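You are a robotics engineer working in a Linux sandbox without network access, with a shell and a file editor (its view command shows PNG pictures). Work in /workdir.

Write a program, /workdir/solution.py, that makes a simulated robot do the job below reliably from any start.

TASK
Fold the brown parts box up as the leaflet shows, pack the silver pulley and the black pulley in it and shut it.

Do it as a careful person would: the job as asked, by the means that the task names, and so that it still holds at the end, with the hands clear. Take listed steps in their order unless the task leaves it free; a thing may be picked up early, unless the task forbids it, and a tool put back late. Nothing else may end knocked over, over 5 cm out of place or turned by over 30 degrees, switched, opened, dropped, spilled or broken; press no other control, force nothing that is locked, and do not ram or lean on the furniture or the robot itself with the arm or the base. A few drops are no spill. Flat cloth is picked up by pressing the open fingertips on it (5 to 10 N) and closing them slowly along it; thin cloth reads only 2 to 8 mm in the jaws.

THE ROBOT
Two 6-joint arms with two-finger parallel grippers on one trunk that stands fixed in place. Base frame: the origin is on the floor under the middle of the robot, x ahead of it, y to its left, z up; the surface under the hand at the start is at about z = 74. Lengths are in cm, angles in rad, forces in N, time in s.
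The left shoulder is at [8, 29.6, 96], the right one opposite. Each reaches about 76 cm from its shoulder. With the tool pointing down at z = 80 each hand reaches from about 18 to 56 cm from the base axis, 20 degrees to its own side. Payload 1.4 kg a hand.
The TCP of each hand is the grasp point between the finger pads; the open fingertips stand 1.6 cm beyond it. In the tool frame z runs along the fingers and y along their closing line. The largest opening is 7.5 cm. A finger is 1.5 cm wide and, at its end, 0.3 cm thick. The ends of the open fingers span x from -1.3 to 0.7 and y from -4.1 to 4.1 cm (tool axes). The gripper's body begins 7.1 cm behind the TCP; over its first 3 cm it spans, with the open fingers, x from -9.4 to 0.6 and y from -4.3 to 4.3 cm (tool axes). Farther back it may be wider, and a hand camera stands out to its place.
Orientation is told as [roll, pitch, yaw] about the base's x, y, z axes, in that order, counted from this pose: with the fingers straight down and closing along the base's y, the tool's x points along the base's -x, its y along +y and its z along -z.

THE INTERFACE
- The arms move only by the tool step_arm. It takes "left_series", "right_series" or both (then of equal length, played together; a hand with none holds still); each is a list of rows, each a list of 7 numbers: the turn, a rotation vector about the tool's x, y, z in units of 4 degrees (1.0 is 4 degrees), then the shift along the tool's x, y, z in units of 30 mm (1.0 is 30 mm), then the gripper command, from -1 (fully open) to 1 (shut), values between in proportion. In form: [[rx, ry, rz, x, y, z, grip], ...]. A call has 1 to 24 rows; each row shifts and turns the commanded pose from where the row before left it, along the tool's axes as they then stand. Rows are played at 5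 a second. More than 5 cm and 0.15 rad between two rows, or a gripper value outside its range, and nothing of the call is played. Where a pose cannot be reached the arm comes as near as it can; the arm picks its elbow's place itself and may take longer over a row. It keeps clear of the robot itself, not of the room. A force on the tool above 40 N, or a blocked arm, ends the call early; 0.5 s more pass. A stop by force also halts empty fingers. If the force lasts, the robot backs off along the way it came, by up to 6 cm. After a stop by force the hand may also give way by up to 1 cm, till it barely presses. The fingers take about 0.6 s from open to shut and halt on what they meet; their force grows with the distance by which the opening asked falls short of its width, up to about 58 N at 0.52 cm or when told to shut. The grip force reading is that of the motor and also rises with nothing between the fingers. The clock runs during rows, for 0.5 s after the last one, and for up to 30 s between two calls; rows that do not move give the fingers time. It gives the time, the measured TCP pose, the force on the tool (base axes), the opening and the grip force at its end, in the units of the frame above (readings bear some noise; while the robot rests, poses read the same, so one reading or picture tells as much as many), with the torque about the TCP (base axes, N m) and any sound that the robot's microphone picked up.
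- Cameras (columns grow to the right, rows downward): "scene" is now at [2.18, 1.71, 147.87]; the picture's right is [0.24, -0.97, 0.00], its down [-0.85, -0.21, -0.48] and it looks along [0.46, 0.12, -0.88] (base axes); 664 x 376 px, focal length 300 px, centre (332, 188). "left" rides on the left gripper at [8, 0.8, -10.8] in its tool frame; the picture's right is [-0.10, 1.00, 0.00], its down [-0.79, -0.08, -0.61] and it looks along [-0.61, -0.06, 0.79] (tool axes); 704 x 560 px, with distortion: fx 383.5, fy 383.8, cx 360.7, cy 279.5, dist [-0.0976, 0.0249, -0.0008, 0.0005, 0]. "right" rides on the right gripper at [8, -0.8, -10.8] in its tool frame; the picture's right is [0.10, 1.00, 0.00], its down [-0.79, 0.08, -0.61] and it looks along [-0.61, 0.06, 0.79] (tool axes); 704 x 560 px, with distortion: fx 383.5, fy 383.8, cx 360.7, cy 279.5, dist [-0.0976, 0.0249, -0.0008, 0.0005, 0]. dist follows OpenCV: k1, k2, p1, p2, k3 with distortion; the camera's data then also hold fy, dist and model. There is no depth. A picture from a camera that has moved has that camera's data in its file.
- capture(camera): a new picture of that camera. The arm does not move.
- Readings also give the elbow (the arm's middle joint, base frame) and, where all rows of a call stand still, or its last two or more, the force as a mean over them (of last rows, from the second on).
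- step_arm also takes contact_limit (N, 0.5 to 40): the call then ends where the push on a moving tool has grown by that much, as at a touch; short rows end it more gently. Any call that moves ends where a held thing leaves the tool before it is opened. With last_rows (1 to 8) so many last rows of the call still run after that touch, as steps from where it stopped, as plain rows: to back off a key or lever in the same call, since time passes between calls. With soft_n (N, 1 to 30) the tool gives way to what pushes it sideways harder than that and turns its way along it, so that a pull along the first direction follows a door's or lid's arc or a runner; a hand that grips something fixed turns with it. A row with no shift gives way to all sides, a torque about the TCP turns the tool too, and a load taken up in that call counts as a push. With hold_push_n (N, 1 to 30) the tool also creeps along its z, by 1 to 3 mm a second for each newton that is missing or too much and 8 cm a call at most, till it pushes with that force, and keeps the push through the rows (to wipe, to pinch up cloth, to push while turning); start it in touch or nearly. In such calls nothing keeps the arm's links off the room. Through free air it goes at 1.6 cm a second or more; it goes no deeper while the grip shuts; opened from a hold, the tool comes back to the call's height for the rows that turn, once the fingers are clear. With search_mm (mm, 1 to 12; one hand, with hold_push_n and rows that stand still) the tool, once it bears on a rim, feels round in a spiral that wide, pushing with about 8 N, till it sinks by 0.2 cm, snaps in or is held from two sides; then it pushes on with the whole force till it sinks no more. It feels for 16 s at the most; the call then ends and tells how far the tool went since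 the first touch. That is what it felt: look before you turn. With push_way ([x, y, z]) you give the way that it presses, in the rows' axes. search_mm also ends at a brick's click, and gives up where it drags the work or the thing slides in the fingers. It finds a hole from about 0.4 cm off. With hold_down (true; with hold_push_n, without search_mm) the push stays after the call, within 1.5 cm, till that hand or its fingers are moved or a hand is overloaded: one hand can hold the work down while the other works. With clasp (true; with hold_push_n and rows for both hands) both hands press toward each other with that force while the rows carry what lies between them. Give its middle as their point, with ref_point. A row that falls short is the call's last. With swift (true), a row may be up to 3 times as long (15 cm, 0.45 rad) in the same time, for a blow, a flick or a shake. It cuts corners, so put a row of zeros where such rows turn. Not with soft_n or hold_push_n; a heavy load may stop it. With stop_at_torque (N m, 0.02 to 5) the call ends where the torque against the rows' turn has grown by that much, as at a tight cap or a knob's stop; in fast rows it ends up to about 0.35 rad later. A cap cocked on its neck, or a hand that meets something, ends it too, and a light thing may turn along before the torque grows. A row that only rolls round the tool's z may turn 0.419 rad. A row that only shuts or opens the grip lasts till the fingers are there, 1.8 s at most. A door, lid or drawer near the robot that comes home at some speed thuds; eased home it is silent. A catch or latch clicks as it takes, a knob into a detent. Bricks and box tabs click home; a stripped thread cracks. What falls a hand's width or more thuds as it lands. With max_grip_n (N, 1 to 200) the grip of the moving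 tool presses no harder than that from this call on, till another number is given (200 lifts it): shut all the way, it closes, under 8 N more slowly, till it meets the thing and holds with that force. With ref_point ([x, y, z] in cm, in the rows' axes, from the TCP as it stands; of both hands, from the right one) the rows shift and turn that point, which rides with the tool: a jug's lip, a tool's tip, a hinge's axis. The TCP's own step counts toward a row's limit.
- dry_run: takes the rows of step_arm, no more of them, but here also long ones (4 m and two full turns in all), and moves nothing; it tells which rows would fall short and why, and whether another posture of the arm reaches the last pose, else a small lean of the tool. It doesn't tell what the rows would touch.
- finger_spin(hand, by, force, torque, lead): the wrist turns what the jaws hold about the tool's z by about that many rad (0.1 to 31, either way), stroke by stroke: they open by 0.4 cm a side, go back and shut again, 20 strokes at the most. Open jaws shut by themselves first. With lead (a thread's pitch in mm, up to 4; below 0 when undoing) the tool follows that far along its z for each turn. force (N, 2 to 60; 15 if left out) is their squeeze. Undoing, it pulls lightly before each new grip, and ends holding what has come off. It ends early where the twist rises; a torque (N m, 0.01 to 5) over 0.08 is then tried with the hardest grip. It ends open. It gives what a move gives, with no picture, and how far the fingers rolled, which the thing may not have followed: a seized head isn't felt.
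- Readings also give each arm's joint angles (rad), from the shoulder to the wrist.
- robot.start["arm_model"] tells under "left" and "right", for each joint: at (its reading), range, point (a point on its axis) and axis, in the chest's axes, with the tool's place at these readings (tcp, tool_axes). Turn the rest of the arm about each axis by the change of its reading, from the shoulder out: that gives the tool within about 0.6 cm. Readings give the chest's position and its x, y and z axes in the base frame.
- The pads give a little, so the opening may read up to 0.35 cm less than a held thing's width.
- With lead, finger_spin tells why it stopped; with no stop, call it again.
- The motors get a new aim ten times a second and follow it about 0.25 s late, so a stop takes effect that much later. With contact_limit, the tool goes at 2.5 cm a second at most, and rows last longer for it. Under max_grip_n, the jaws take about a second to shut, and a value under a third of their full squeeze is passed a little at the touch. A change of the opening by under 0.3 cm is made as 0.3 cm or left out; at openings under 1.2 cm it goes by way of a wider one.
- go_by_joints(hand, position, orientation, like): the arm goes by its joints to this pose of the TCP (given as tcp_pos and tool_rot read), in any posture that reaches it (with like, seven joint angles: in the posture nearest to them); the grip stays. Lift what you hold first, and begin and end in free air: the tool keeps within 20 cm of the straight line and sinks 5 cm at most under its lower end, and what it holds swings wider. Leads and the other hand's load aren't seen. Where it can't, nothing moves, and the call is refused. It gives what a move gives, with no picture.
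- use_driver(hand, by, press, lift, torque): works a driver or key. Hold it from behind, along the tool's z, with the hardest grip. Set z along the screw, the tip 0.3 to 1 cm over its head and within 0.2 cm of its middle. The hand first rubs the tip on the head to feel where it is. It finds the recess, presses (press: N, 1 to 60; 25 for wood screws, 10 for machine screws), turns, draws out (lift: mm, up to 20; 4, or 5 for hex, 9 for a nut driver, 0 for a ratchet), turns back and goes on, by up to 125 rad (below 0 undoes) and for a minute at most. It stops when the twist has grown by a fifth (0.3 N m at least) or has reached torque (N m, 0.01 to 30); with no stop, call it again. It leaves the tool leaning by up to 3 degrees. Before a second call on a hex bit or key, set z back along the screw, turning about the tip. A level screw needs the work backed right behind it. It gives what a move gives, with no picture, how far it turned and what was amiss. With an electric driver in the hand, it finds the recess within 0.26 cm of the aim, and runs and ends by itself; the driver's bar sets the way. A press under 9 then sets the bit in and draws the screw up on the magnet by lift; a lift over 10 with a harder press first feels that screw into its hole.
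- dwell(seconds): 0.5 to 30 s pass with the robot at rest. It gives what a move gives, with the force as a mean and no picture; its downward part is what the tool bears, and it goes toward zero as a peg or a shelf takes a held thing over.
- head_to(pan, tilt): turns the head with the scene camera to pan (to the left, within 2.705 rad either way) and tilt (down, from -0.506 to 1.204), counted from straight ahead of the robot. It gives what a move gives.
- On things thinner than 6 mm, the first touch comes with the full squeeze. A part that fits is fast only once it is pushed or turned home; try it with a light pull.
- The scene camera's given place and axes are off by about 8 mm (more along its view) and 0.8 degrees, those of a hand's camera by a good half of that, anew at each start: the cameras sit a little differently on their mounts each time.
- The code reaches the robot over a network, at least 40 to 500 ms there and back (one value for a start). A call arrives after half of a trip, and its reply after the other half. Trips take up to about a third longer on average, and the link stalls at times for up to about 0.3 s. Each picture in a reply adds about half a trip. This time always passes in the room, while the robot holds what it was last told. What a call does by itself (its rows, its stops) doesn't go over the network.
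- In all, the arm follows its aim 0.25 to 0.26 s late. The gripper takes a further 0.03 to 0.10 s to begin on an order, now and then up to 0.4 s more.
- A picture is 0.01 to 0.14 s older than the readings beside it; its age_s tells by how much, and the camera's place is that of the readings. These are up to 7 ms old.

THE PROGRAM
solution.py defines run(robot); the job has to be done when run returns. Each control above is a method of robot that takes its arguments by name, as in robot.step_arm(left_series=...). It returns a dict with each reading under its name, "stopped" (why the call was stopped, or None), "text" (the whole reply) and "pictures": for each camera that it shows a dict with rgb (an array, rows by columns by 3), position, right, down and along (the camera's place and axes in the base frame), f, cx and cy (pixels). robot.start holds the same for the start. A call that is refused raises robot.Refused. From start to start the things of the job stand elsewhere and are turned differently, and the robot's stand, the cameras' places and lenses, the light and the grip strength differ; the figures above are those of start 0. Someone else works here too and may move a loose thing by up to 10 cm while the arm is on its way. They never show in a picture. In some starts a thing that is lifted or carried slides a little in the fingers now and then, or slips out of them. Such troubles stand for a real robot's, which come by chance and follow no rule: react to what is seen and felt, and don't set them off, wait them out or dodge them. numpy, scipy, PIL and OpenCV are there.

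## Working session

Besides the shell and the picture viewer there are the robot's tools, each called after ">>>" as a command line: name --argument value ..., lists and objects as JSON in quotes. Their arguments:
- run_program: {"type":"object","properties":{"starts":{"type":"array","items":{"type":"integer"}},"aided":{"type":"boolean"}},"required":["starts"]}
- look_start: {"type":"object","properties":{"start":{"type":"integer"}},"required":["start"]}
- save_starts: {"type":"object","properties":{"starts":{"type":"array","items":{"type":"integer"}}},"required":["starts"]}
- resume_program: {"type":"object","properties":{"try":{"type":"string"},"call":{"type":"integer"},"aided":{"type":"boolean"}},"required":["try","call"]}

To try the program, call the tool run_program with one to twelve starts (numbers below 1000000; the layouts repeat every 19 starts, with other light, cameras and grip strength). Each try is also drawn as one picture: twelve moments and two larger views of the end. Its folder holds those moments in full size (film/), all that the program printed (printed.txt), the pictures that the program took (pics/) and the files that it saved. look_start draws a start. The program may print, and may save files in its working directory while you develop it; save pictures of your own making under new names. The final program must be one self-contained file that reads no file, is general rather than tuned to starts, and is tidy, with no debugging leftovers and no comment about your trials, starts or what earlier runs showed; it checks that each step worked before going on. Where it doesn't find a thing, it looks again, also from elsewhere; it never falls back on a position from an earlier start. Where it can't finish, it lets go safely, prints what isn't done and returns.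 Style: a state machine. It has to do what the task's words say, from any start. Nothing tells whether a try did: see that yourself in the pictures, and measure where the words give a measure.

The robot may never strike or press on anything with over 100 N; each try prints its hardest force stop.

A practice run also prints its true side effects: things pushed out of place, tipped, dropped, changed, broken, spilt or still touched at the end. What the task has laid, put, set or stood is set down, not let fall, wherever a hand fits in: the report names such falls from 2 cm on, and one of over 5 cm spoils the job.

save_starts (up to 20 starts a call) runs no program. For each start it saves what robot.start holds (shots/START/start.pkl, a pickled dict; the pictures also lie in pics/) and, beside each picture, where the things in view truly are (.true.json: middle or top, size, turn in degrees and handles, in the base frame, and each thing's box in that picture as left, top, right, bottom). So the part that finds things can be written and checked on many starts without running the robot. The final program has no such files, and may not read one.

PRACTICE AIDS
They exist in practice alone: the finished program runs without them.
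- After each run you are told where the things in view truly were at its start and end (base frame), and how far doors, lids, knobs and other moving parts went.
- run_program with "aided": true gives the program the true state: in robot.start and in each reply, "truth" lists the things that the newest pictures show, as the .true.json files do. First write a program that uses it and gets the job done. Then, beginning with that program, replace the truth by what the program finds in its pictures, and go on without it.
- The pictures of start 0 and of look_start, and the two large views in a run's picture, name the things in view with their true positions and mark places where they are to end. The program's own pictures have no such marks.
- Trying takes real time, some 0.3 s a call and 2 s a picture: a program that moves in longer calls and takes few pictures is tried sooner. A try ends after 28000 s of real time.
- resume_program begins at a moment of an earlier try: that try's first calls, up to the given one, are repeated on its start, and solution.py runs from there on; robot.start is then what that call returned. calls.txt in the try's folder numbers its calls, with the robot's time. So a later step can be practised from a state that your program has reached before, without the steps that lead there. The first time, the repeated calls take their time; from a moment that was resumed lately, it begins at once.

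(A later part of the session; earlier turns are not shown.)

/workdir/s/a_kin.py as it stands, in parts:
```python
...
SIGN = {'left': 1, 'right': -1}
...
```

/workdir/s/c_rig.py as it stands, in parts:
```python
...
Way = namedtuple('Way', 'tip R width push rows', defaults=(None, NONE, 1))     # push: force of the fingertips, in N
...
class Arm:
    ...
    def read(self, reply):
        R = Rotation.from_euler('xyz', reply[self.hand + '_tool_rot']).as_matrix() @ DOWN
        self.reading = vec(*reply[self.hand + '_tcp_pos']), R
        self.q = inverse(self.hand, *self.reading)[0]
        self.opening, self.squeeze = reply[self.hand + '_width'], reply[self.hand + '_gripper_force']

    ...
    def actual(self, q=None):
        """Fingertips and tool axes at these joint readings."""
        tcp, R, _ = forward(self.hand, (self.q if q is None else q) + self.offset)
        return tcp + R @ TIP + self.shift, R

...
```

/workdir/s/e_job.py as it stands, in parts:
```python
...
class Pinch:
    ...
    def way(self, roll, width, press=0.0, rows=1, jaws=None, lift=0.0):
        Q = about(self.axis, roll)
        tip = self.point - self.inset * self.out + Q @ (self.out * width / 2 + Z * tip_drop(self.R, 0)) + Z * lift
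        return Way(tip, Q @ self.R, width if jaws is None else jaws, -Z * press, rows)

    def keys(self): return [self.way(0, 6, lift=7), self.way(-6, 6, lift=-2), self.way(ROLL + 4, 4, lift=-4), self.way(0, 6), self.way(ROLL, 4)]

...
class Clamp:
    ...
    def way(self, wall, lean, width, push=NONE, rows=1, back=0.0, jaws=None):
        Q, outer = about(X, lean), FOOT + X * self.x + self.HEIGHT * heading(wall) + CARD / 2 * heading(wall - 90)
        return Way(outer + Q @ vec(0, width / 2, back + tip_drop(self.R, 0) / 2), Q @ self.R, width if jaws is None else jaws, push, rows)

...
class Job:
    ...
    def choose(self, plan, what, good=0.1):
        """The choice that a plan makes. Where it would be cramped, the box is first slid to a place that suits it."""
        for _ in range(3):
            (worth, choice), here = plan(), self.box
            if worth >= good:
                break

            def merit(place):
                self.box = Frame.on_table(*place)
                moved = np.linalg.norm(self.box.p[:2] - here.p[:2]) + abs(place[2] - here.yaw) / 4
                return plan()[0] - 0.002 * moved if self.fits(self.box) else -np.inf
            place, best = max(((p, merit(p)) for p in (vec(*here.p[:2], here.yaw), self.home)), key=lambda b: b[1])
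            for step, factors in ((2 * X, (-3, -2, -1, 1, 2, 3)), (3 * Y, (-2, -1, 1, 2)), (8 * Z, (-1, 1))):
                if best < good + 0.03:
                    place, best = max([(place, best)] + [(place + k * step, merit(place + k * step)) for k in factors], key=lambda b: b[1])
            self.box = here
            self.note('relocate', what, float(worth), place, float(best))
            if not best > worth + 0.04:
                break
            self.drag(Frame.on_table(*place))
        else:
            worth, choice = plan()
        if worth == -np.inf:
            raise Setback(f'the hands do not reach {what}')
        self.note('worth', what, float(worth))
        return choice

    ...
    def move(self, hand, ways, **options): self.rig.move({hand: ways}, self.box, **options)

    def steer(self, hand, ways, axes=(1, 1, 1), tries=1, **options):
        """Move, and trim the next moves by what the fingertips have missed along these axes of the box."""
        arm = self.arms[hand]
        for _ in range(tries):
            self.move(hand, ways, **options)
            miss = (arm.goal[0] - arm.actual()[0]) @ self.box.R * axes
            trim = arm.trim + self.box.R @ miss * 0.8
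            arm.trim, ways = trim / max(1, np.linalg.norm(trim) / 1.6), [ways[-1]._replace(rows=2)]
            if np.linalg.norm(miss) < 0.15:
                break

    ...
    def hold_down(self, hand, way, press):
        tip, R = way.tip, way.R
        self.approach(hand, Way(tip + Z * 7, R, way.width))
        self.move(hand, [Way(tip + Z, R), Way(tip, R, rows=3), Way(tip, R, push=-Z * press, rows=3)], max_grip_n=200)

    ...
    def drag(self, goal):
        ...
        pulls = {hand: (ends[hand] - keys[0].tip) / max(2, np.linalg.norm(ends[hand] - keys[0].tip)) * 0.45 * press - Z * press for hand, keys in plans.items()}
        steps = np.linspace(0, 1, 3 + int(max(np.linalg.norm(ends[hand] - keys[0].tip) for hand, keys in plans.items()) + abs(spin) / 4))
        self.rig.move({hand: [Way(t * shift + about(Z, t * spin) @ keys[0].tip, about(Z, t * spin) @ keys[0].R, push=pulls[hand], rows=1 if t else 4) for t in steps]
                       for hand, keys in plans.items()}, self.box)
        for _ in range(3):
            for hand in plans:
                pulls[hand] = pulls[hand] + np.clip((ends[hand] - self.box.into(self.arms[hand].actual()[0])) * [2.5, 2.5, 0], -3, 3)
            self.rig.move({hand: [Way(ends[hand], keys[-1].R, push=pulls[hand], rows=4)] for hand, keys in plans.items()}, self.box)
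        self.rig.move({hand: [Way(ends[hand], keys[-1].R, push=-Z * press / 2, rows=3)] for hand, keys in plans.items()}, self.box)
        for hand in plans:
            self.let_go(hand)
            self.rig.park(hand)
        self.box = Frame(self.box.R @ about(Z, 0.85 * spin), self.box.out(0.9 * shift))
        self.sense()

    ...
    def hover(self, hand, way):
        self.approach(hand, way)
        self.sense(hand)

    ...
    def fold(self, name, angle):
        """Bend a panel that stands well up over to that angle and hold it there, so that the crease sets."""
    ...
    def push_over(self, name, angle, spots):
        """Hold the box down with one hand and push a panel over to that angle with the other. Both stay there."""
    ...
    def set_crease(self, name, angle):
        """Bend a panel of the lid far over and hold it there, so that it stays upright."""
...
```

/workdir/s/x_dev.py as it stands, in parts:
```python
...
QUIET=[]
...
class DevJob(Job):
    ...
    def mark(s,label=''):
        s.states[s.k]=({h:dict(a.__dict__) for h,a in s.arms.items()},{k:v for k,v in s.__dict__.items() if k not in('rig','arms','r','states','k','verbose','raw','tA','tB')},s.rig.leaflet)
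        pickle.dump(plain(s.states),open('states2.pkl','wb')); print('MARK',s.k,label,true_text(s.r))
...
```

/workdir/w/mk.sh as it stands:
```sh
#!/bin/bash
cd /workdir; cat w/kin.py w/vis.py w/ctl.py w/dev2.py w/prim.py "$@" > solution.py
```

```bash
cd /workdir; sed -n 420,575p s/e_job.py
```

```text
                return
            if now < 9:
                self.bite(name)
            elif now < 30 or name == 'front wall':
                self.lift(name)
            else:
                self.fold(name, most)
            self.mark(name)
        raise Setback(f'the {name} does not stay up')

    def push_over(self, name, angle, spots):
        """Hold the box down with one hand and push a panel over to that angle with the other. Both stay there."""
        fold, now = FOLDS[name], min(self.angles[name], 85)
        thumbs = [Thumb(fold, hand, R, along) for R, _ in upright_tools((0, 12, 22)) for along in np.linspace(-1, 1, 3) * fold.slack for hand in SIGN]
        thumbs = [t for t in thumbs if t.overhang < 0.3]
        options = [(t.hand, [t.way(now, lift=6, aside=1.2), t.way(now, aside=1.2), t.way(angle), t.way(angle, lift=-3)],
                    0.1 * max(t.overhang, -0.1) + 0.1 * abs(t.R[2, 2] + 1)) for t in thumbs]
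        i, (holder, hold) = self.pick_with_holder(options, spots, 'the ' + name, Shape(self.angles).rims(without=[name]))
        thumb, hand = thumbs[i], thumbs[i].hand
        self.note('thumb', hand, thumb.point, thumb.overhang, thumb.R[:, 0], thumb.R[:, 2], hold.tip)
        self.rig.park(hand)
        self.hold_down(holder, hold, 20)
        self.hover(hand, thumb.way(now, lift=6, aside=1.2))
        self.steer(hand, [thumb.way(now, rows=5, aside=1.2)], tries=2, max_grip_n=200)

        def push(at): return -thumb.out * np.interp(at, (25, 75), (5, 0)) + thumb.normal(at) * 4 * min(1, (at - now + 10) / 40)
        self.move(hand, [thumb.way(now, -thumb.out * np.interp(now, (25, 75), (7, 0)), 4)])
        for stage in np.array_split(np.arange(angle, now, -5.0)[::-1], max(1, int((angle - now) / 28))):
            self.steer(hand, [thumb.way(a, push(a)) for a in stage], axes=Z + np.abs(thumb.out) * (stage[0] > 75))
        return thumb, holder

    def set_crease(self, name, angle):
        """Bend a panel of the lid far over and hold it there, so that it stays upright."""
        thumb, holder = self.push_over(name, angle, [(x, y) for x in (-4, 0, 4) for y in (16, 20, 23)])
        self.move(thumb.hand, [thumb.way(angle, thumb.normal(angle) * 6, 3)])
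        self.rig.wait(15)
        self.note('held', name)
        self.move(thumb.hand, [thumb.way(a) for a in np.linspace(angle, 70, 10)] + [thumb.way(70, lift=6)])
        self.let_go(holder)
        self.sense(thumb.hand, [(name, 0, 115)])

    def bear_on(self, name, force):
        """Push a side wall over till its ears meet the floor and bear on it there. After that it stays wherever it is
        put near upright, and it is left leaning out a little, so that its ears clear the floor."""
        thumb, holder = self.push_over(name, 130, [(x, y) for x in (-3, 0, 3) for y in (-4, 0, 4)])
        hand, out, way = thumb.hand, thumb.out, thumb.way
        self.move(hand, [way(a, -(Z + out * slant) * f, 4) for a, f, slant in ((133, 8, 0.6), (138, 14, 0.5), (144, force * 0.85, 0.4), (150, force, 0.3))])
        self.rig.wait(15)
        self.note('held')
        self.move(hand, [way(145, -Z * 4 - out * 3, 5)] + [way(a) for a in np.linspace(135, 70, 8)] + [way(70, lift=3)])
        behind = -CARD - thumb.lead[0] - (finger_corners(thumb.R, thumb.SHORT) @ out).max()
        self.move(hand, [way(125, lift=3.5, aside=behind), way(125, rows=4, aside=behind)])
        for stage in np.array_split(np.linspace(110, 66, 9), 3):
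            self.steer(hand, [way(a, out, aside=behind) for a in stage])
        self.note('held')
        self.move(hand, [way(125, rows=4, aside=behind), way(125, lift=6, aside=behind)])
        self.let_go(holder)
        self.angles.update({ear: -30 for ear in EARS if ear.startswith(name[:4])})
        self.sense(hand, [(name, 60, 100)] + [(ear, -60, 10) for ear in EARS if ear.startswith(name[:4])])

    def set_side(self, name, angle):
        """Take a side wall by its faces and set it upright."""
        fold, now = FOLDS[name], 90

        def way(pinch, at, width, back=0.0, rows=1):
            Q = about(pinch.axis, at - 90)
            return Way(pinch.point + Q @ Z * (1.1 + back), Q @ pinch.R, width, NONE, rows)
        pinches = [Pinch(fold, hand, along, flip, pitch) for hand in SIGN for along in (-2, 0, 2) for flip in (0, 1) for pitch in (-20, -10, 0, 10, 20)]
        pinch = pinches[self.pick([(p.hand, [way(p, now, 4, 7), way(p, now, 4), way(p, angle, 4), way(p, angle, 4, 7)], 0.25 * abs(p.R[2, 0]))
                                   for p in pinches], 'the ' + name)]
        hand = pinch.hand
        self.rig.park(OTHER[hand])
        self.hover(hand, way(pinch, now, 4, 7))
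        self.steer(hand, [way(pinch, now, 4, rows=4)], tries=2)
        self.move(hand, [way(pinch, now, 0, rows=6), way(pinch, angle, 0, rows=6), way(pinch, angle, 0, rows=4)], max_grip_n=10)
        self.note('held', name)
        self.move(hand, [way(pinch, angle, 4, rows=5), way(pinch, angle, 4, 7)], max_grip_n=200)
        self.angles[name] = angle
        self.sense(hand, [(name, 65, 100)])

    def fold_ear(self, name, goal, seconds=10):
        """Sweep an ear round with the shut fingertips, and hold it there."""
        side = min(self.angles[name.split()[0] + ' side'], 90)
        start = -65 if self.angles[name] < 20 else self.angles[name] - 35
        sweeps = [Sweep(name, side, hand, R, follow) for hand in SIGN for R, _ in upright_tools((0, 14, 25)) for follow in (0, 0.3, 0.6)]
        options = [(s.hand, [s.way(start, lift=6)] + [s.way(a) for a in (start, 20, 80, goal)], s.penalty()) for s in sweeps]
        spots = [(x, y) for x in (-4, 4) for y in (-12, -4, 4, 14, 22)]
        i, (holder, hold) = self.pick_with_holder(options, spots, 'the ' + name)
        hand, way = sweeps[i].hand, sweeps[i].way
        self.note('ear', hand, holder, hold.tip, sweeps[i].R[:, 2], sweeps[i].R[:, 0], [round(float(sweeps[i].touch(a, 1.5)[3]), 1) for a in (10, 40, 85, 130)], sweeps[i].follow, options[i][2])
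        self.rig.park(hand)
        self.hold_down(holder, hold, 12)
        self.hover(hand, way(start, lift=6))
        self.steer(hand, [way(start, rows=5)], max_grip_n=200)
        for stage in np.array_split(np.linspace(start, goal, 30), 5):
            self.steer(hand, [way(a, 0.7) for a in stage], axes=(0.5, 0.5, 0.5))
        self.move(hand, [way(goal, 0.7, rows=2)])
        self.rig.wait(seconds)
        self.note('held', name)
        self.move(hand, [way(a, height=1.2) for a in np.linspace(goal, 45, 10)] + [way(45, lift=6)])
        self.let_go(holder)
        self.sense(hand, [(name, -50, 115)])

    def crease_top(self):
        """Push the inner wall upright, take it by its root and roll the hand, so that the narrow wall top stands up too."""
        name, press = 'inner wall', 32
        pinch = self.pinch_at(name)
        hand, arm, pinch.inset = pinch.hand, self.arms[pinch.hand], 2.2
        span, wide = pinch.inset + CARD / 2, min(OPEN, pinch.inset + self.reach_out(name) + 0.8)
        self.land(pinch, name, -20 / wide, wide, press / 2)
        self.move(hand, [pinch.way(-17 / w, w, press / 2, 2) for w in np.linspace(wide - 0.5, span, 6)] + [pinch.way(-20 / span, span, press, 3)])
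        self.move(hand, [pinch.way(-20 / span, span, press, jaws=0), pinch.way(-20 / span, span, press, 4, jaws=0)], max_grip_n=28)
        for roll in (-4, 0, 4, 8, 12, 16, 24, 32, 40):
            span, pinch.inset = arm.opening, arm.opening + 0.3
            self.move(hand, [pinch.way(roll, span, press, 2, jaws=0)] * 2)
        self.rig.wait(10)
        self.note('held', name, arm.opening)
        self.move(hand, [pinch.way(roll, span, press * roll / 60, 2, jaws=0) for roll in (30, 20, 12)])
        tip = pinch.way(12, span).tip
        self.move(hand, [Way(tip + Z * dz, about(pinch.axis, 12) @ pinch.R, width, rows=3) for dz, width in ((0.2, 1.5), (1, 3), (2, 5), (8, 5))], max_grip_n=200)
        self.sense(hand, [('inner wall', 0, 70), ('wall top', 0, 90)])

    def lock(self):
        """Stand the front wall up and roll the hem down over the ears with one hand. The other holds the box down
        meanwhile, and then presses on the wall top till the tabs click into their slots."""
        wall, hem = self.angles['front wall'], self.angle('inner wall')
        clamps = [Clamp(hand, yaw, pitch, x) for hand in SIGN for yaw in (0, 180) for pitch in (-30, -20, -10, 12, 24) for x in (-6, -4, 4, 6)]
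        options = [(c.hand, [c.way(wall - 15, 50, OPEN, back=6), c.way(90, 50, 5), c.way(90, 0, 1), c.way(90, 0, 1, back=-3)], 0.0) for c in clamps]
        presses = [(hand, [Way(vec(x * share, y, z + tip_drop(R, 0)), R, 0.0) for share, y, z in ((0.6, 1, 7.3), (0.6, 1, CARD), (1, -7.5, 6.5), (1, -7.5, 2.5))], 0.001 * lean)
                   for hand in SIGN for R, lean in upright_tools((0, 14, 28)) for x in (-7, -5, 5, 7)]
        i, j = self.choose(lambda: self.best_pair(options, presses), 'the front wall', 0.1)
        clamp, hand, (presser, (_, hold, over, _), _) = clamps[i], clamps[i].hand, presses[j]
        self.note('clamp', hand, clamp.x, clamp.R[:, 0], hold.tip, hold.R[:, 0], hold.R[:, 2])
        self.rig.park(hand)
        self.hold_down(presser, hold, 20)
        self.hover(hand, clamp.way(wall - 15, 50, OPEN, back=6))
        self.steer(hand, [clamp.way(wall - 15, 50, OPEN, rows=6)], max_grip_n=200)
        for stage in np.array_split(np.linspace(wall, 92, 12), 4):
            self.steer(hand, [clamp.way(a, 50, OPEN, heading(a + 90) * 6 * (a - wall) / (92 - wall)) for a in stage])
        self.steer(hand, [clamp.on_hem(hem - 30, Y * 6, 8)])
        self.mark('upright')
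        for stage in np.array_split(np.linspace(hem, 176, 15), 5):
            self.steer(hand, [clamp.on_hem(a, Y * 5 - Z * np.interp(a, (hem, hem + 30, 180), (0, 4, 2))) for a in stage], axes=(1, 0.3, 0.6), max_grip_n=15)
        shut = clamp.on_hem(180, Y * 2 - Z * 5, 6)._replace(width=0)
        self.steer(hand, [shut], axes=(1, 1, 0))
        self.mark('clamped')
        self.let_go(presser)
        self.steer(presser, [over, over._replace(tip=over.tip - Z * 1.3, rows=3)], tries=2, max_grip_n=200)
        top = over._replace(tip=over.tip - Z * 2.5)
        for force in (8, 18, 25, 29):
            self.move(presser, [top._replace(push=-unit(Z - top.R[:, 2] * [0.4, 0.4, 0]) * force, rows=5)])
        self.rig.wait(4)
        self.mark('pressed')
        self.move(presser, [top._replace(rows=5), over, over._replace(tip=hold.tip + Z * 7)])
        self.move(hand, [shut._replace(push=NONE, width=3)], max_grip_n=200)
        self.move(hand, [clamp.way(90, 0, 4, back=7)])
```

```bash
cd /workdir; cat s/c_rig.py s/a_kin.py; cat s/mk.sh
```

```text
# ---------------------------------------------------------------- moving the arms

OPEN = 7.5
MOST_GIVE = 0.18        # a joint is never asked to stand farther than this beyond its place, in rad
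Way = namedtuple('Way', 'tip R width push rows', defaults=(None, NONE, 1))     # push: force of the fingertips, in N


class Setback(Exception):
    """A step did not go as planned."""


class Arm:
    """One arm: what it was told, what it reads and how its readings differ from the truth."""

    def __init__(self, hand, reply):
        self.hand = hand
        along, right = unit([-8, -0.8 * SIGN[hand], 10.43]), unit([-0.1 * SIGN[hand], 1, 0])
        self.mount = Frame(np.stack([right, np.cross(along, right), along], 1), vec(8, 0.8 * SIGN[hand], -10.8))
        self.eye, self.apex = self.mount, None
        self.offset, self.shift = np.zeros(6), np.zeros(3)
        self.read(reply)
        self.width = self.opening
        self.stand_still()

    def read(self, reply):
        R = Rotation.from_euler('xyz', reply[self.hand + '_tool_rot']).as_matrix() @ DOWN
        self.reading = vec(*reply[self.hand + '_tcp_pos']), R
        self.q = inverse(self.hand, *self.reading)[0]
        self.opening, self.squeeze = reply[self.hand + '_width'], reply[self.hand + '_gripper_force']

    def stand_still(self):
        self.aim, self.goal, self.push, self.trim, self.in_step = self.reading, self.actual(), NONE, NONE, False

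    def actual(self, q=None):
        """Fingertips and tool axes at these joint readings."""
        tcp, R, _ = forward(self.hand, (self.q if q is None else q) + self.offset)
        return tcp + R @ TIP + self.shift, R

    def posture(self, tip, R):
        """Joint readings, margin and spheres of the arm with its fingertips there."""
        q, margin, spheres = inverse(self.hand, tip - self.shift - R @ TIP, R)
        q = q - self.offset
        return q, np.minimum(margin, np.minimum(q - LOWEST, HIGHEST - q).min(-1)), spheres

    def command(self, tip, R, push):
        """The pose to ask for, so that the soft joints exert the push."""
        q = self.posture(tip + self.trim, R)[0]
        give = forward(self.hand, q)[2][:3].T @ push / 100 / STIFFNESS
        return forward(self.hand, np.clip(q + give / max(1, np.abs(give).max() / MOST_GIVE), LOWEST + 0.02, HIGHEST - 0.02))[:2]

    def joints_at(self, picture):
        R = np.array([picture['right'], picture['down'], picture['along']]).T @ self.mount.R.T
        R = Rotation.from_matrix(R).as_matrix()
        return inverse(self.hand, picture['position'] - R @ self.mount.p, R)[0]

    def camera(self, picture):
        tip, R = self.actual(self.joints_at(picture))
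        return Frame(R @ self.eye.R, tip + R @ (self.eye.p - TIP))


class Rig:
    """Both arms, moved by fingertip poses."""

    def __init__(self, robot):
        self.robot = robot
        self.arms = {hand: Arm(hand, robot.start) for hand in SIGN}
        self.leaflet = None

    def call(self, name, **arguments):
        try:
            reply = getattr(self.robot, name)(**arguments)
        except self.robot.Refused as refusal:
            raise Setback(f'{name} was refused: {refusal}')
        for arm in self.arms.values():
            if arm.hand + '_tcp_pos' in reply:
                arm.read(reply)
        return reply

    def wait(self, seconds): self.call('dwell', seconds=seconds)

    def room(self, hand, tip, R):
        """How comfortably an arm takes a pose (below 0: not at all), and its spheres."""
        _, margin, spheres = self.arms[hand].posture(tip, R)
        gap = gap_to_body(spheres)
        if self.leaflet is not None:
            gap = np.minimum(gap, self.leaflet.gap(spheres, RADII).min(-1))
        return np.minimum(margin, gap / 10), spheres

    def move(self, ways, frame=BASE, pace=3.0, **options):
        """Take the fingertips of one or both hands through their ways, given in that frame."""
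        tracks = {}
        for hand, path in ways.items():
            arm, tracks[hand] = self.arms[hand], []
            for way in path:
                (tip0, R0), tip, R, push = arm.goal, frame.out(way.tip), frame.R @ way.R, frame.R @ way.push
                spin, width = rotvec(R0.T @ R), arm.width if way.width is None else way.width
                n = math.ceil(max(np.linalg.norm(tip - tip0) / pace, np.linalg.norm(spin) / (0.04 * pace),
                                  np.linalg.norm(push - arm.push) / 3, way.rows) - 1e-6)
                for t in np.arange(1, n + 1) / n:
                    pose = arm.command(tip0 + t * (tip - tip0), R0 @ turn(t * spin), arm.push + t * (push - arm.push))
                    tracks[hand].append((*pose, arm.width + t * (width - arm.width)))
                arm.goal, arm.push, arm.width = (tip, R), push, width
        self.play(tracks, **options)

    def play(self, tracks, **options):
        """Send lists of commanded poses and openings as rows."""
        count = max(map(len, tracks.values()))
        queue = [{hand: track[min(i, len(track) - 1)] for hand, track in tracks.items()} for i in range(count)]
        while queue:
            series, sources = {hand: [] for hand in queue[0]}, []
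            for i, targets in enumerate(queue):
                while len(sources) < 24 and (not sources or sources[-1] != (i, True)):
                    sources.append((i, all([self.add_row(series[hand], self.arms[hand], *targets[hand]) for hand in series])))
            reply = self.call('step_arm', **{hand + '_series': rows for hand, rows in series.items()}, **options)
            if 'left the tool' in reply['text']:
                # A panel has sprung from between the fingers, which makes both arms forget what they were told.
                row = int(reply['text'].split('stopped in row ')[1].split()[0]) if 'stopped in row ' in reply['text'] else len(sources)
                targets, *queue = queue[sources[row - 1][0]:]
                for hand, arm in self.arms.items():
                    if hand in targets or arm.push.any():
                        self.tell(hand, *targets.get(hand, arm.aim)[:2])
                    else:
                        arm.stand_still()
            elif reply['stopped'] or 'short by' in reply['text'] or 'out of reach' in reply['text']:
                for arm in self.arms.values():
                    arm.stand_still()
                raise Setback(f'the move was cut short ({reply["stopped"] or "out of reach"})')
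            else:
                queue = queue[sources[-1][0] + sources[-1][1]:]

    @staticmethod
    def add_row(rows, arm, tcp, R, width):
        """Append the longest row toward a pose and tell whether it gets there."""
        shift, spin = arm.aim[1].T @ (tcp - arm.aim[0]), rotvec(arm.aim[1].T @ R)
        share = 1 / max(1, np.linalg.norm(shift) / 4.5, np.linalg.norm(spin) / 0.14)
        grip = np.clip(1 - 2 * width / OPEN, -1, 1)
        rows.append([float(v) for v in (*spin * share / math.radians(4), *shift * share / 3, grip)])
        arm.aim = arm.aim[0] + arm.aim[1] @ shift * share, arm.aim[1] @ turn(spin * share)
        return share == 1

    def tell(self, hand, tcp, R):
        """Give an arm its pose outright, so that the pose which the next rows count from is known."""
        self.call('go_by_joints', hand=hand, position=tcp.tolist(), orientation=Rotation.from_matrix(R @ DOWN).as_euler('xyz').tolist())
        self.arms[hand].aim, self.arms[hand].in_step = (tcp, R), True

    def get_in_step(self, hand):
        arm = self.arms[hand]
        q = np.clip(arm.q - vec(0, 0.06, 0, 0, 0, 0), LOWEST + 0.08, HIGHEST - 0.08)
        self.tell(hand, *forward(hand, q)[:2])
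        arm.goal, arm.push = arm.actual(q), NONE

    def route(self, hand, start, end, height):
        """Joint readings from one posture to another, arched up to that height over the table."""
        arm = self.arms[hand]
        (tip0, _), (tip1, _) = arm.actual(start), arm.actual(end)
        length = np.linalg.norm(tip1 - tip0) + 10 * np.abs(end - start)[3:].max()
        n, route = max(2, math.ceil(max(length / 2.6, np.abs(end - start).max() / 0.09))), []
        for t in np.arange(1, n + 1) / n:
            q = start + t * (end - start)
            tip = arm.actual(q)[0]
            least = min(max(TABLE + height, min(tip0[2], tip1[2])), tip0[2] + 1.5 * t * length, tip1[2] + 1.5 * (1 - t) * length)
            q[1] -= max(0, least - tip[2]) / np.linalg.norm((tip - shoulder(hand))[:2])
            route.append(np.clip(q, LOWEST + 0.02, HIGHEST - 0.02))
        return route

    def resting(self, hand): return vec(-0.45, -0.1, 1.75, 1.25, math.pi / 2, 0)

    def travel(self, hand, tip, R, width=None, frame=BASE, height=10):
        """Go through free air to a pose, by way of the resting posture where the direct way is tight."""
        self.travel_to_posture(hand, self.arms[hand].posture(frame.out(tip), frame.R @ R)[0], width, height)

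    def travel_to_posture(self, hand, end, width=None, height=10):
        arm, other = self.arms[hand], self.arms[OTHER[hand]]
        if not arm.in_step:
            self.get_in_step(hand)
        start, rest = arm.posture(*arm.goal)[0], self.resting(hand)
        beside = inverse(other.hand, *other.aim)[2]

        def ease(route):
            room, spheres = self.room(hand, *map(np.array, zip(*map(arm.actual, route))))
            return min(room.min(), rooms_between(spheres, beside[None])[0], 0.1) - 0.0002 * len(route)

        def backed_off(q):
            tip, R = arm.actual(q)
            return [arm.posture(tip + offset, R)[0] for offset in (vec(0, 10 * SIGN[hand], 2), vec(-6, 8 * SIGN[hand], 2), vec(7, 8 * SIGN[hand], 2), 6 * Z)]
        route = self.route(hand, start, end, height)
        if ease(route) < 0.08:
            tucked = [np.r_[q[0], rest[1:4], q[4:]] for q in (start, end)]
            vias = [[q] for q in backed_off(start) + backed_off(end)] + [tucked, [tucked[0], rest, tucked[1]]]
            route = max([route] + [sum((self.route(hand, a, b, height) for a, b in zip([start] + via, via + [end])), []) for via in vias], key=ease)
        arm.width = arm.width if width is None else width
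        arm.goal, arm.push, arm.trim = arm.actual(end), NONE, NONE
        self.play({hand: [(*forward(hand, q)[:2], arm.width) for q in route]})

    def park(self, hand, height=10):
        arm = self.arms[hand]
        if np.abs(arm.q - self.resting(hand)).max() > 0.1:
            self.travel_to_posture(hand, self.resting(hand), max(arm.width, 1.5), height)

import math
from collections import namedtuple
from itertools import product

import cv2
import numpy as np
from scipy.optimize import least_squares
from scipy.spatial.distance import cdist
from scipy.spatial.transform import Rotation

# ---------------------------------------------------------------- geometry helpers

X, Y, Z = np.eye(3)
NONE = np.zeros(3)
DOWN = np.diag([-1., 1., -1.])      # tool axes with the fingers straight down
TABLE = 74.0


def vec(*v): return np.array(v, float)
def unit(v): return np.asarray(v, float) / np.linalg.norm(v)
def sind(a): return math.sin(math.radians(a))
def cosd(a): return math.cos(math.radians(a))
def turn(v): return Rotation.from_rotvec(v).as_matrix()
def rotvec(R): return Rotation.from_matrix(R).as_rotvec()
def about(axis, degrees): return turn(np.asarray(axis, float) * math.radians(degrees))
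def rot_x(a): return np.array([[1, 0, 0], [0, math.cos(a), -math.sin(a)], [0, math.sin(a), math.cos(a)]])
def rot_y(a): return np.array([[math.cos(a), 0, math.sin(a)], [0, 1, 0], [-math.sin(a), 0, math.cos(a)]])
def rot_z(a): return np.array([[math.cos(a), -math.sin(a), 0], [math.sin(a), math.cos(a), 0], [0, 0, 1]])


def tool(yaw, pitch=0.0, roll=0.0):
    """Tool axes for angles in degrees, counted from the fingers pointing down."""
    return rot_z(math.radians(yaw)) @ rot_y(math.radians(pitch)) @ rot_x(math.radians(roll)) @ DOWN


class Frame(namedtuple('Frame', 'R p')):
    """Axes and origin of a thing in the base frame."""

    @classmethod
    def on_table(cls, x, y, yaw): return cls(rot_z(math.radians(yaw)), vec(x, y, TABLE))

    @property
    def yaw(self): return math.degrees(math.atan2(self.R[1, 0], self.R[0, 0]))
    def flat(self): return Frame.on_table(*self.p[:2], self.yaw)
    def out(self, points): return np.asarray(points) @ self.R.T + self.p
    def into(self, points): return (np.asarray(points) - self.p) @ self.R


BASE = Frame(np.eye(3), NONE)

# ---------------------------------------------------------------- arm kinematics

SIGN = {'left': 1, 'right': -1}
OTHER = {'left': 'right', 'right': 'left'}
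LOWEST = vec(-2.583, -1.536, 0.035, -1.536, 0.035, -2.059)
HIGHEST = vec(3.019, 2.059, 3.054, 1.536, 3.107, 2.059)
STIFFNESS = vec(80, 80, 80, 10, 10, 10)         # N m per rad
UPPER_ARM, FOREARM, ELBOW_BEND, WRIST = 26.4, math.hypot(24.5, 6), math.atan2(6, 24.5), 7.4
FLANGE_TO_TCP = vec(-4.4, 0, -16.63)
TIP = vec(-0.27, 0, 1.82)                       # end of the fingers in the tool frame
APEX = vec(0.52, 0, 1.5)                        # the corner of a fingertip that the hand camera sees
# Spheres (x, y, z, radius; tool frame) round a hand, and the radii along the forearm and wrist.
HAND = np.array([[-.4, 1, -.39, 1.19], [-4.47, 1.73, -5.44, 1.03], [-2.13, 4.88, -6.69, 1.34], [-6.83, 4.81, -9.3, .3],
                 [-6.24, 1.21, -17.13, 5.43], [10.12, 1.46, -10.9, .5], [2.35, .47, -12.92, 1.4]])
HAND = np.r_[HAND, HAND * [1, -1, 1, 1]]
RADII = np.r_[HAND[:, 3], 5, 4.5, 4, 4, 4, 4.09, 3.37, 3.43]


def shoulder(hand): return vec(6, 30 * SIGN[hand], 96)


def forward(hand, q):
    """TCP, tool axes and the Jacobian of the fingertips for six joint angles."""
    s = SIGN[hand]
    A = rot_z(-s * q[0])
    across, points = A[:, 1], [shoulder(hand), shoulder(hand) + 2 * A[:, 0]]
    for angle, link in ((q[1], (0, 0, UPPER_ARM)), (q[2] - math.pi / 2, (24.5, 0, 6)), (q[3] - math.pi / 2, (0, 0, -WRIST))):
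        A = A @ rot_y(angle)
        points.append(points[-1] + A @ link)
    B = A @ rot_x(s * (q[4] - math.pi / 2)) @ rot_z(s * q[5])
    tcp, R = points[4] + B @ FLANGE_TO_TCP, B @ DOWN
    axes = np.array([-s * Z, across, across, across, s * A[:, 0], s * B[:, 2]])
    return tcp, R, np.c_[np.cross(axes, tcp + R @ TIP - np.array(points + points[4:])), axes].T


def inverse(hand, tcp, R):
    """Joint angles, their margin to the limits and the arm's spheres, for one pose or an array of poses."""
    s, A = SIGN[hand], R @ DOWN
    flange = tcp - A @ FLANGE_TO_TCP
    W = flange - shoulder(hand)
    azimuth = np.arctan2(W[..., 1], W[..., 0])
    c, n = np.cos(azimuth), np.sin(azimuth)
    ahead = c[..., None] * A[..., 0, :] + n[..., None] * A[..., 1, :]
    aside = c[..., None] * A[..., 1, :] - n[..., None] * A[..., 0, :]
    tilt = np.arctan2(ahead[..., 2], A[..., 2, 2])
    r, z = np.hypot(W[..., 0], W[..., 1]) - 2 + WRIST * np.sin(tilt), W[..., 2] + WRIST * np.cos(tilt)
    span = np.hypot(r, z)
    bend = np.arccos(np.clip((span ** 2 - UPPER_ARM ** 2 - FOREARM ** 2) / (2 * UPPER_ARM * FOREARM), -1, 1))
    lift = np.arctan2(r, z) - np.arctan2(FOREARM * np.sin(bend), UPPER_ARM + FOREARM * np.cos(bend))
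    q = np.stack([-s * azimuth, lift, bend + ELBOW_BEND, tilt - lift - bend - ELBOW_BEND + math.pi,
                  math.pi / 2 - s * np.arcsin(np.clip(aside[..., 2], -1, 1)), s * np.arctan2(aside[..., 0], aside[..., 1])], -1)
    margin = np.minimum(np.minimum(q - LOWEST, HIGHEST - q).min(-1), (UPPER_ARM + FOREARM - span) / 10)

    def point(r, z): return shoulder(hand) + np.stack([(r + 2) * c, (r + 2) * n, z], -1)
    elbow, wrist = point(UPPER_ARM * np.sin(lift), UPPER_ARM * np.cos(lift)), point(r, z)
    links = np.stack([elbow + t * (wrist - elbow) for t in np.linspace(0, 1, 6)] + [(wrist + flange) / 2, flange], -2)
    return q, margin, np.concatenate([tcp[..., None, :] + np.einsum('...ij,kj->...ki', R, HAND[:, :3]), links], -2)


def gap_to_body(spheres):
    """Clearance to the plate that carries both arms."""
    dx, dz = spheres[..., 0] - 17.6, np.abs(spheres[..., 2] - 83.5) - 2.8
    return (np.hypot(np.maximum(dx, 0), np.maximum(dz, 0)) + np.minimum(np.maximum(dx, dz), 0) - RADII).min(-1)


def rooms_between(arm, others):
    """The room that an arm leaves to each of several others; any of them may take a number of postures."""
    distance = cdist(arm.reshape(-1, 3), others.reshape(-1, 3)).reshape(-1, len(RADII), others.size // 3).min(0) - RADII[:, None]
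    return (distance.min(0).reshape(len(others), -1, len(RADII)) - RADII).min((1, 2)) / 20 - 0.15


def gap_to_hand(points, tips, R, widths):
    """Least clearance between some points and the fingers and body of a hand, for an array of poses."""
    x, y, z = np.moveaxis(np.einsum('...ji,...nj->...ni', R, points - tips[..., None, :]), -1, 0)
    aside = np.abs(y) - widths[..., None] / 2
    finger = np.max([z, x - 0.85, (-x - 0.75 + 0.8 * z) / 1.28, -aside, aside - 0.3 + 0.2 * z, -z - 9], 0)
    return np.minimum(finger, np.max([z + 8.9, x - 1, -x - 9.2, np.abs(y) - 4.9], 0)).min(-1)


def tip_drop(R, width):
    """How far the lowest corner of the fingertips lies under their middle."""
    return 0.7 * abs(R[2, 0]) + (width / 2 + 0.15) * abs(R[2, 1])

#!/bin/bash
cd /workdir; cat s/[a-w]_*.py s/x_dev.py s/t.py > solution.py; python3 -c "import ast;ast.parse(open('solution.py').read())"
```

```bash
cd /workdir; python3 - <<'E'
import re
s=open('s/e_job.py').read()
s=s.replace("def push_over(self, name, angle, spots):","def push_over(self, name, angle, spots, press):")
s=s.replace("self.hold_down(holder, hold, 20)\n        self.hover(hand, thumb.way","self.hold_down(holder, hold, press)\n        self.hover(hand, thumb.way")
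s=s.replace("for y in (16, 20, 23)])","for y in (16, 20, 23)], 12)")
s=s.replace("for y in (-4, 0, 4)])\n        hand, out","for y in (-4, 0, 4)], 18)\n        hand, out")
a=s.index("        for _ in range(3):\n            for hand in plans:\n                pulls")
b=s.index("        self.rig.move({hand: [Way(ends[hand], keys[-1].R, push=-Z * press / 2")
s=s[:a]+s[b:]
open('s/e_job.py','w').write(s)
E
cat > s/t.py <<'E'
def run(robot):
    j=DevJob(robot,'109',658); QUIET[:]='LBE','RBE','LS','RS','LFE','RFE','FW','WT','IW','FL','LW'
    j.verbose=2
    j.set_crease('right wing',160); j.mark('rw')
E
sh s/mk.sh; ls runs | tail -3; cat s/b_box.py
```

```text
107_start6
108_start6
109_start6
# ---------------------------------------------------------------- the box

CARD = 0.3
def _mirror(poly): return [(-x, y) for x, y in poly][::-1]
def _sym(half): return half + _mirror(half)
_side = [(9.15, -7.82), (13.07, -7.82), (13.07, 7.82), (9.15, 7.82)]
_fear = [(9.45, -12.87), (11.88, -12.87), (12.87, -10.85), (12.87, -7.82), (9.45, -7.82)]
_bear = [(9.45, 7.82), (12.87, 7.82), (12.87, 10.5), (11.88, 12.48), (9.45, 12.48)]
_wing = [(8.68, 12.65), (9.3, 12.8), (9.92, 13.24), (10.62, 13.99), (11.24, 14.98), (11.82, 16.1), (11.82, 25.57), (8.68, 26.8)]
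# name: parent, point on the crease, crease axis, outline (anticlockwise, on the flat blank)
PANELS = {
    'floor': (None, None, None, _sym([(9.15, -8.16), (9.15, 8.16)])),
    'left side': ('floor', (-9.15, 0), (0, 1), _mirror(_side)),
    'right side': ('floor', (9.15, 0), (0, -1), _side),
    'left front ear': ('left side', (0, -7.82), (-1, 0), _mirror(_fear)),
    'right front ear': ('right side', (0, -7.82), (-1, 0), _fear),
    'left back ear': ('left side', (0, 7.82), (1, 0), _mirror(_bear)),
    'right back ear': ('right side', (0, 7.82), (1, 0), _bear),
    'front wall': ('floor', (0, -8.16), (-1, 0), _sym([(9.3, -12.07), (9.3, -9.2), (9.15, -8.16)])),
    'wall top': ('front wall', (0, -12.07), (-1, 0), _sym([(8.9, -12.73), (8.9, -12.07)])),
    'inner wall': ('wall top', (0, -12.73), (-1, 0), _sym([(3.25, -16.47), (3.4, -16.77), (6.7, -16.77), (6.85, -16.47), (8.6, -16.47), (8.89, -12.73)])),
    'back wall': ('floor', (0, 8.16), (1, 0), _sym([(9.15, 8.16), (9.15, 12.05)])),
    'lid': ('back wall', (0, 12.05), (1, 0), _sym([(8.68, 12.05), (8.68, 27.34)])),
    'left wing': ('lid', (-8.68, 0), (0, 1), _mirror(_wing)),
    'right wing': ('lid', (8.68, 0), (0, -1), _wing),
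    'flap': ('lid', (0, 27.34), (1, 0), _sym([(8.28, 27.34), (7.07, 30.5)])),
}
SLOT = [(3.22, -7.3), (6.87, -7.3), (6.87, -7.73), (3.22, -7.73)]
NAMES = list(PANELS)

PARENT = [NAMES.index(PANELS[name][0]) if name != 'floor' else 0 for name in NAMES]
HINGE = np.array([(0, 0, 0)] + [(*PANELS[name][1], 0) for name in NAMES[1:]], float)
AXIS = np.array([(0, 0, 0)] + [(*PANELS[name][2], 0) for name in NAMES[1:]], float)
CARRIES = np.eye(len(NAMES), dtype=bool)        # [i, j]: crease i moves panel j
for _i in range(1, len(NAMES)):
    CARRIES[:, _i] |= CARRIES[:, PARENT[_i]]


def half_planes(outline):
    hull = cv2.convexHull(np.array(outline, 'f4'))[:, 0].astype(float)
    normals = [unit([b[1] - a[1], a[0] - b[0]]) for a, b in zip(hull, np.roll(hull, -1, 0))]
    return np.resize([[*n, -n @ a] for n, a in zip(normals, hull)], (8, 3))


BOUNDS = np.array([half_planes(PANELS[name][3]) for name in NAMES])


def outline_points(gap=0.4):
    """Points round each panel: place, way out, panel, and their crease (0 on a cut edge, -1 at a slot)."""
    rows = []
    for i, outline in [(i, PANELS[name][3]) for i, name in enumerate(NAMES)] + [(0, SLOT), (0, _mirror(SLOT))]:
        for a, b in zip(np.array(outline), np.roll(outline, -1, 0)):
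            n, count = unit([b[1] - a[1], a[0] - b[0]]), int(np.linalg.norm(b - a) / gap)
            for p in a + np.outer((np.arange(count) + 0.5) / max(count, 1), b - a):
                beside = [j for j in np.nonzero((BOUNDS @ [*(p + 0.03 * n), 1]).max(1) < 0)[0] if j != i]
                rows.append([*p, 0, *n, 0, i, -1 if len(outline) == 4 and abs(p[1] + 7.5) < 0.3 and i == 0 and abs(p[0]) < 7 else max(i, beside[0]) if beside else 0])
    rows = np.array(rows)
    return rows[:, :3], rows[:, 3:6], rows[:, 6].astype(int), rows[:, 7].astype(int)


RIM, RIM_OUT, RIM_PANEL, RIM_CREASE = outline_points()


class Shape:
    """The box in its own frame, with its creases at given angles."""

    def __init__(self, angles):
        self.angles = np.array([0] + [angles[name] for name in NAMES[1:]], float)
        self.R, self.p = Rotation.from_rotvec(AXIS * np.radians(self.angles)[:, None]).as_matrix(), np.zeros((len(NAMES), 3))
        self.p[0] = Z * CARD / 2
        for i, parent in list(enumerate(PARENT))[1:]:
            self.p[i] = self.p[parent] + self.R[parent] @ (HINGE[i] - self.R[i] @ HINGE[i])
            self.R[i] = self.R[parent] @ self.R[i]

    def frame(self, name): return Frame(self.R[NAMES.index(name)], self.p[NAMES.index(name)])

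    def points(self): return np.einsum('nij,nj->ni', self.R[RIM_PANEL], RIM) + self.p[RIM_PANEL]

    def rims(self, without=()):
        """Points round the panels that stand off the mat, but for those that the named creases carry."""
        points = self.points()
        return points[(points[:, 2] > 0.8) & ~CARRIES[[NAMES.index(name) for name in without]].any(0)[RIM_PANEL]][::2]

    def hits(self, eye, rays):
        """How far along each ray the plane of each panel is met within its outline."""
        start, way = np.einsum('ikj,ik->ij', self.R, eye - self.p)[:, None], rays @ self.R
        far = -start[..., 2] / (way[..., 2] + 1e-12)
        met = (start + far[..., None] * way) * [1, 1, 0] + Z
        return np.where((far > 0) & ((met @ BOUNDS.transpose(0, 2, 1)).max(-1) < 0), far, np.inf)
```

>>> resume_program --try "109_start6" --call 658 --aided true

```text
start 6: the program ran to its end; ended at 1738 s after 19 calls; force stops 0; side effects: none; picture: runs/110_start6/film.png
truly, at the start (base frame, cm): brown parts box middle [34.8, 3.3, 74.1], turned -19.0 degrees; silver pulley middle [51.8, -10.0, 75.3], turned 134.0 degrees; brown parts box inside top [34.9, 3.5, 74.3], turned -19.0 degrees; black pulley middle [29.3, -18.9, 75.3], turned 109.0 degrees; brown parts box left back ear middle [27.6, 16.4, 74.1], turned to 0.0 degrees (shut 90.0, open 0.0); brown parts box back wall middle [38.1, 12.9, 74.1], turned to -0.0 degrees (shut 90.0, open 0.0); brown parts box left side middle [24.3, 6.9, 74.1], turned to 0.0 degrees (shut 90.0, open 0.0); brown parts box left lid wing middle [31.7, 25.5, 74.1], turned to 0.0 degrees (shut 90.0, open 0.0); brown parts box lid middle [41.2, 22.0, 74.1], turned to 0.0 degrees (shut 90.0,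 open 0.0); brown parts box inner wall middle [30.1, -10.5, 74.1], turned to 0.0 degrees (shut 90.0, open 0.0); brown parts box right back ear middle [48.6, 9.3, 74.1], turned to 0.0 degrees (shut 90.0, open 0.0); brown parts box left front ear middle [21.0, -2.8, 74.1], turned to 0.0 degrees (shut 90.0, open 0.0); brown parts box wall top middle [30.8, -8.4, 74.1], turned to 0.0 degrees (shut 90.0, open 0.0); brown parts box front wall middle [31.6, -6.3, 74.1], turned to -0.0 degrees (shut 90.0, open 0.0); brown parts box right side middle [45.3, -0.3, 74.1], turned to 0.0 degrees (shut 90.0, open 0.0); brown parts box right lid wing middle [50.9, 19.0, 74.1], turned to 0.0 degrees (shut 90.0, open 0.0)
truly, at the end (base frame, cm): brown parts box middle [41.4, 2.3, 74.2], turned 7.0 degrees; silver pulley middle [51.8, -10.0, 75.3], turned 133.0 degrees; brown parts box inside top [41.4, 2.5, 74.3], turned 7.0 degrees; brown parts box right lid wing middle [48.9, 23.4, 74.8], turned to 25.4 degrees (shut 90.0, open 0.0); brown parts box lid middle [39.0, 21.9, 74.1], turned to 0.0 degrees (shut 90.0, open 0.0); brown parts box back wall middle [40.2, 12.3, 74.2], turned to -0.0 degrees (shut 90.0, open 0.0); brown parts box left back ear middle [33.6, 9.3, 76.0], turned to 87.4 degrees (shut 90.0, open 0.0); brown parts box right back ear middle [47.3, 10.8, 76.0], turned to 93.3 degrees (shut 90.0, open 0.0); brown parts box left lid wing middle [30.2, 21.1, 75.6], turned to 87.2 degrees (shut 90.0, open 0.0); brown parts box lid flap middle [38.1, 29.2, 75.7], turned to 99.8 degrees (shut 90.0, open 0.0); brown parts box right side middle [50.4, 3.4, 76.1], turned to 91.9 degrees (shut 90.0, open 0.0); brown parts box left side middle [32.4, 1.2, 76.1], turned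 to 91.9 degrees (shut 90.0, open 0.0); brown parts box wall top middle [42.4, -5.5, 78.1], turned to 82.4 degrees (shut 90.0, open 0.0); brown parts box inner wall middle [42.3, -5.1, 76.2], turned to 96.5 degrees (shut 90.0, open 0.0); brown parts box front wall middle [42.4, -5.8, 76.1], turned to 89.3 degrees (shut 90.0, open 0.0); brown parts box right front ear middle [49.0, -4.7, 76.0], turned to 89.5 degrees (shut 90.0, open 0.0)
truly, parts that move: brown parts box left back ear turns from 90 (shut) to 0 (open) degrees: 0 at the start, 0 to 87.4 on the way, 87.4 at the end; brown parts box back wall turns from 90 (shut) to 0 (open) degrees: -0 at the start, -0 to -0 on the way, -0 at the end; brown parts box left side turns from 90 (shut) to 0 (open) degrees: 0 at the start, 0 to 91.9 on the way, 91.9 at the end; brown parts box left lid wing turns from 90 (shut) to 0 (open) degrees: 0 at the start, 0 to 87.2 on the way, 87.2 at the end; brown parts box lid turns from 90 (shut) to 0 (open) degrees: 0 at the start, 0 to 0 on the way, 0 at the end; brown parts box inner wall turns from 90 (shut) to 0 (open) degrees: 0 at the start, 0 to 96.5 on the way, 96.5 at the end; brown parts box right back ear turns from 90 (shut) to 0 (open) degrees: 0 at the start, 0 to 93.3 on the way, 93.3 at the end; brown parts box left front ear turns from 90 (shut) to 0 (open) degrees: 0 at the start, 0 to 0 on the way, 0 at the end
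658 worth the right wing 0.11 
658 thumb left [ 8.68 23.3   0.15] 0.1 [-0.87  0.46 -0.19] [-0.   -0.37 -0.93] [ 0.   16.    0.63] 
  see 664 left [ 0.09 -0.08 -0.21] 203/0.62 248/0.42 BAD FL 93 true 100
  665 l to [13.68 23.3   0.5 ] err [ 0.15 -0.03  0.32] [ 0.5 -0.5  0.2] w0.0/0.0 g44.7 F [3. 0. 1.] RW=22 B(41.4,2.2,74.2,4.0,0)
  666 l to [13.68 23.3   0.5 ] err [ 0.04 -0.07  0.13] [ 0.5 -0.5  0.1] w0.0/0.0 g44.7 F [2. 1. 2.] RW=22 B(41.4,2.2,74.2,4.0,0)
  667 l to [12.48 23.3   0.5 ] err [-1.02 -0.09  0.15] [0.2 1.7 0.2] w0.0/0.0 g45.1 F [13.  2.  2.] RW=21 B(41.4,2.2,74.2,4.0,0)
  668 l to [11.45 23.3   1.92] err [-0.48 -0.07 -0.3 ] [-0.   0.9  0.1] w0.0/0.0 g44.5 F [ 8. -1. -1.] RW=41 B(41.4,2.2,74.2,4.0,0)
  669 l to [ 9.65 23.3   2.57] err [ 0.86  0.01 -0.64] [ 0.1 -2.4 -0.4] w0.0/0.0 g44.1 F [ 8.  1. -1.] RW=47 B(41.4,2.2,74.2,5.0,0)
  670 l to [ 8.27 23.3   2.25] err [ 1.85  0.2  -0.27] [ 0.7 -4.2 -0.5] w0.0/0.0 g44.6 F [10. -0.  0.] RW=49 B(41.4,2.2,74.2,6.0,0)
  671 l to [ 7.38 23.3   1.24] err [2.49 0.4  0.55] [ 1.1 -8.8 -0.7] w0.0/0.0 g44.6 F [7. 1. 2.] RW=43 B(41.3,2.2,74.2,7.0,0)
  672 l to [ 7.38 23.3   1.24] err [2.66 0.46 0.15] [ 1.4 -9.4 -0.8] w0.0/0.0 g44.6 F [5. 0. 3.] RW=36 B(41.3,2.2,74.2,7.0,0)
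673 held right wing RW=34 B(41.3,2.2,74.2,7.0,0)
  see 677 left [ 0.04 -0.19 -0.17] 289/0.47 252/0.43 RW=8 BAD RW 8 true 25 BAD FL 96 true 100 BAD FW 86 true 89 BAD WT 80 true 82 BAD IW 94 true 96
MARK 677 rw RW=25 B(41.4,2.3,74.2,7.0,0)
```

```bash
cd /workdir; python3 - <<'E'
s=open('s/e_job.py').read()
a=s.index("        def push(at): return -thumb.out * np.interp(at, (25, 75), (5, 0))")
b=s.index("        return thumb, holder")
s=s[:a]+'''        arm = self.arms[hand]

        def push(at): return np.interp(at, (20, 45, 110, 160), (6, 7.5, 7.5, 4)) * -thumb.out + np.interp(at, (now, now + 15, 65, 85, 100, 130), (0, 5.5, 4.5, 1, 0, -5)) * Z
        self.move(hand, [thumb.way(now, push(now), 4), thumb.way(now, push(now), 2)])
        thumb.point = thumb.point + thumb.out * np.clip((arm.actual()[0] - arm.goal[0]) @ self.box.R @ thumb.out, -1, 0.5) * (now < 45)
        self.move(holder, [hold._replace(push=thumb.out * 3 - Z * press, rows=2)])
        for stage in np.array_split(np.arange(angle, now, -5.0)[::-1], max(1, int((angle - now) / 19))):
            self.steer(hand, [thumb.way(a, push(a)) for a in stage], axes=Z + np.abs(thumb.out), tries=3, within=0.35)
'''+s[b:]
s=s.replace("def steer(self, hand, ways, axes=(1, 1, 1), tries=1, **options):","def steer(self, hand, ways, axes=(1, 1, 1), tries=1, within=0.15, **options):")
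s=s.replace("if np.linalg.norm(miss) < 0.15:","if np.linalg.norm(miss) < within:")
s=s.replace("for along in np.linspace(-1, 1, 3) * fold.slack for hand in SIGN]","for along in (-1.5, 0, 1.5) for hand in SIGN]")
s=s.replace("[(x, y) for x in (-4, 0, 4) for y in (16, 20, 23)], 12)","[(x, y) for x in (-4.5, -2, 2, 4.5) for y in (18.5, 20.5, 22.5)], 15)")
open('s/e_job.py','w').write(s)
E
sh s/mk.sh
```

```text
(no output)
```

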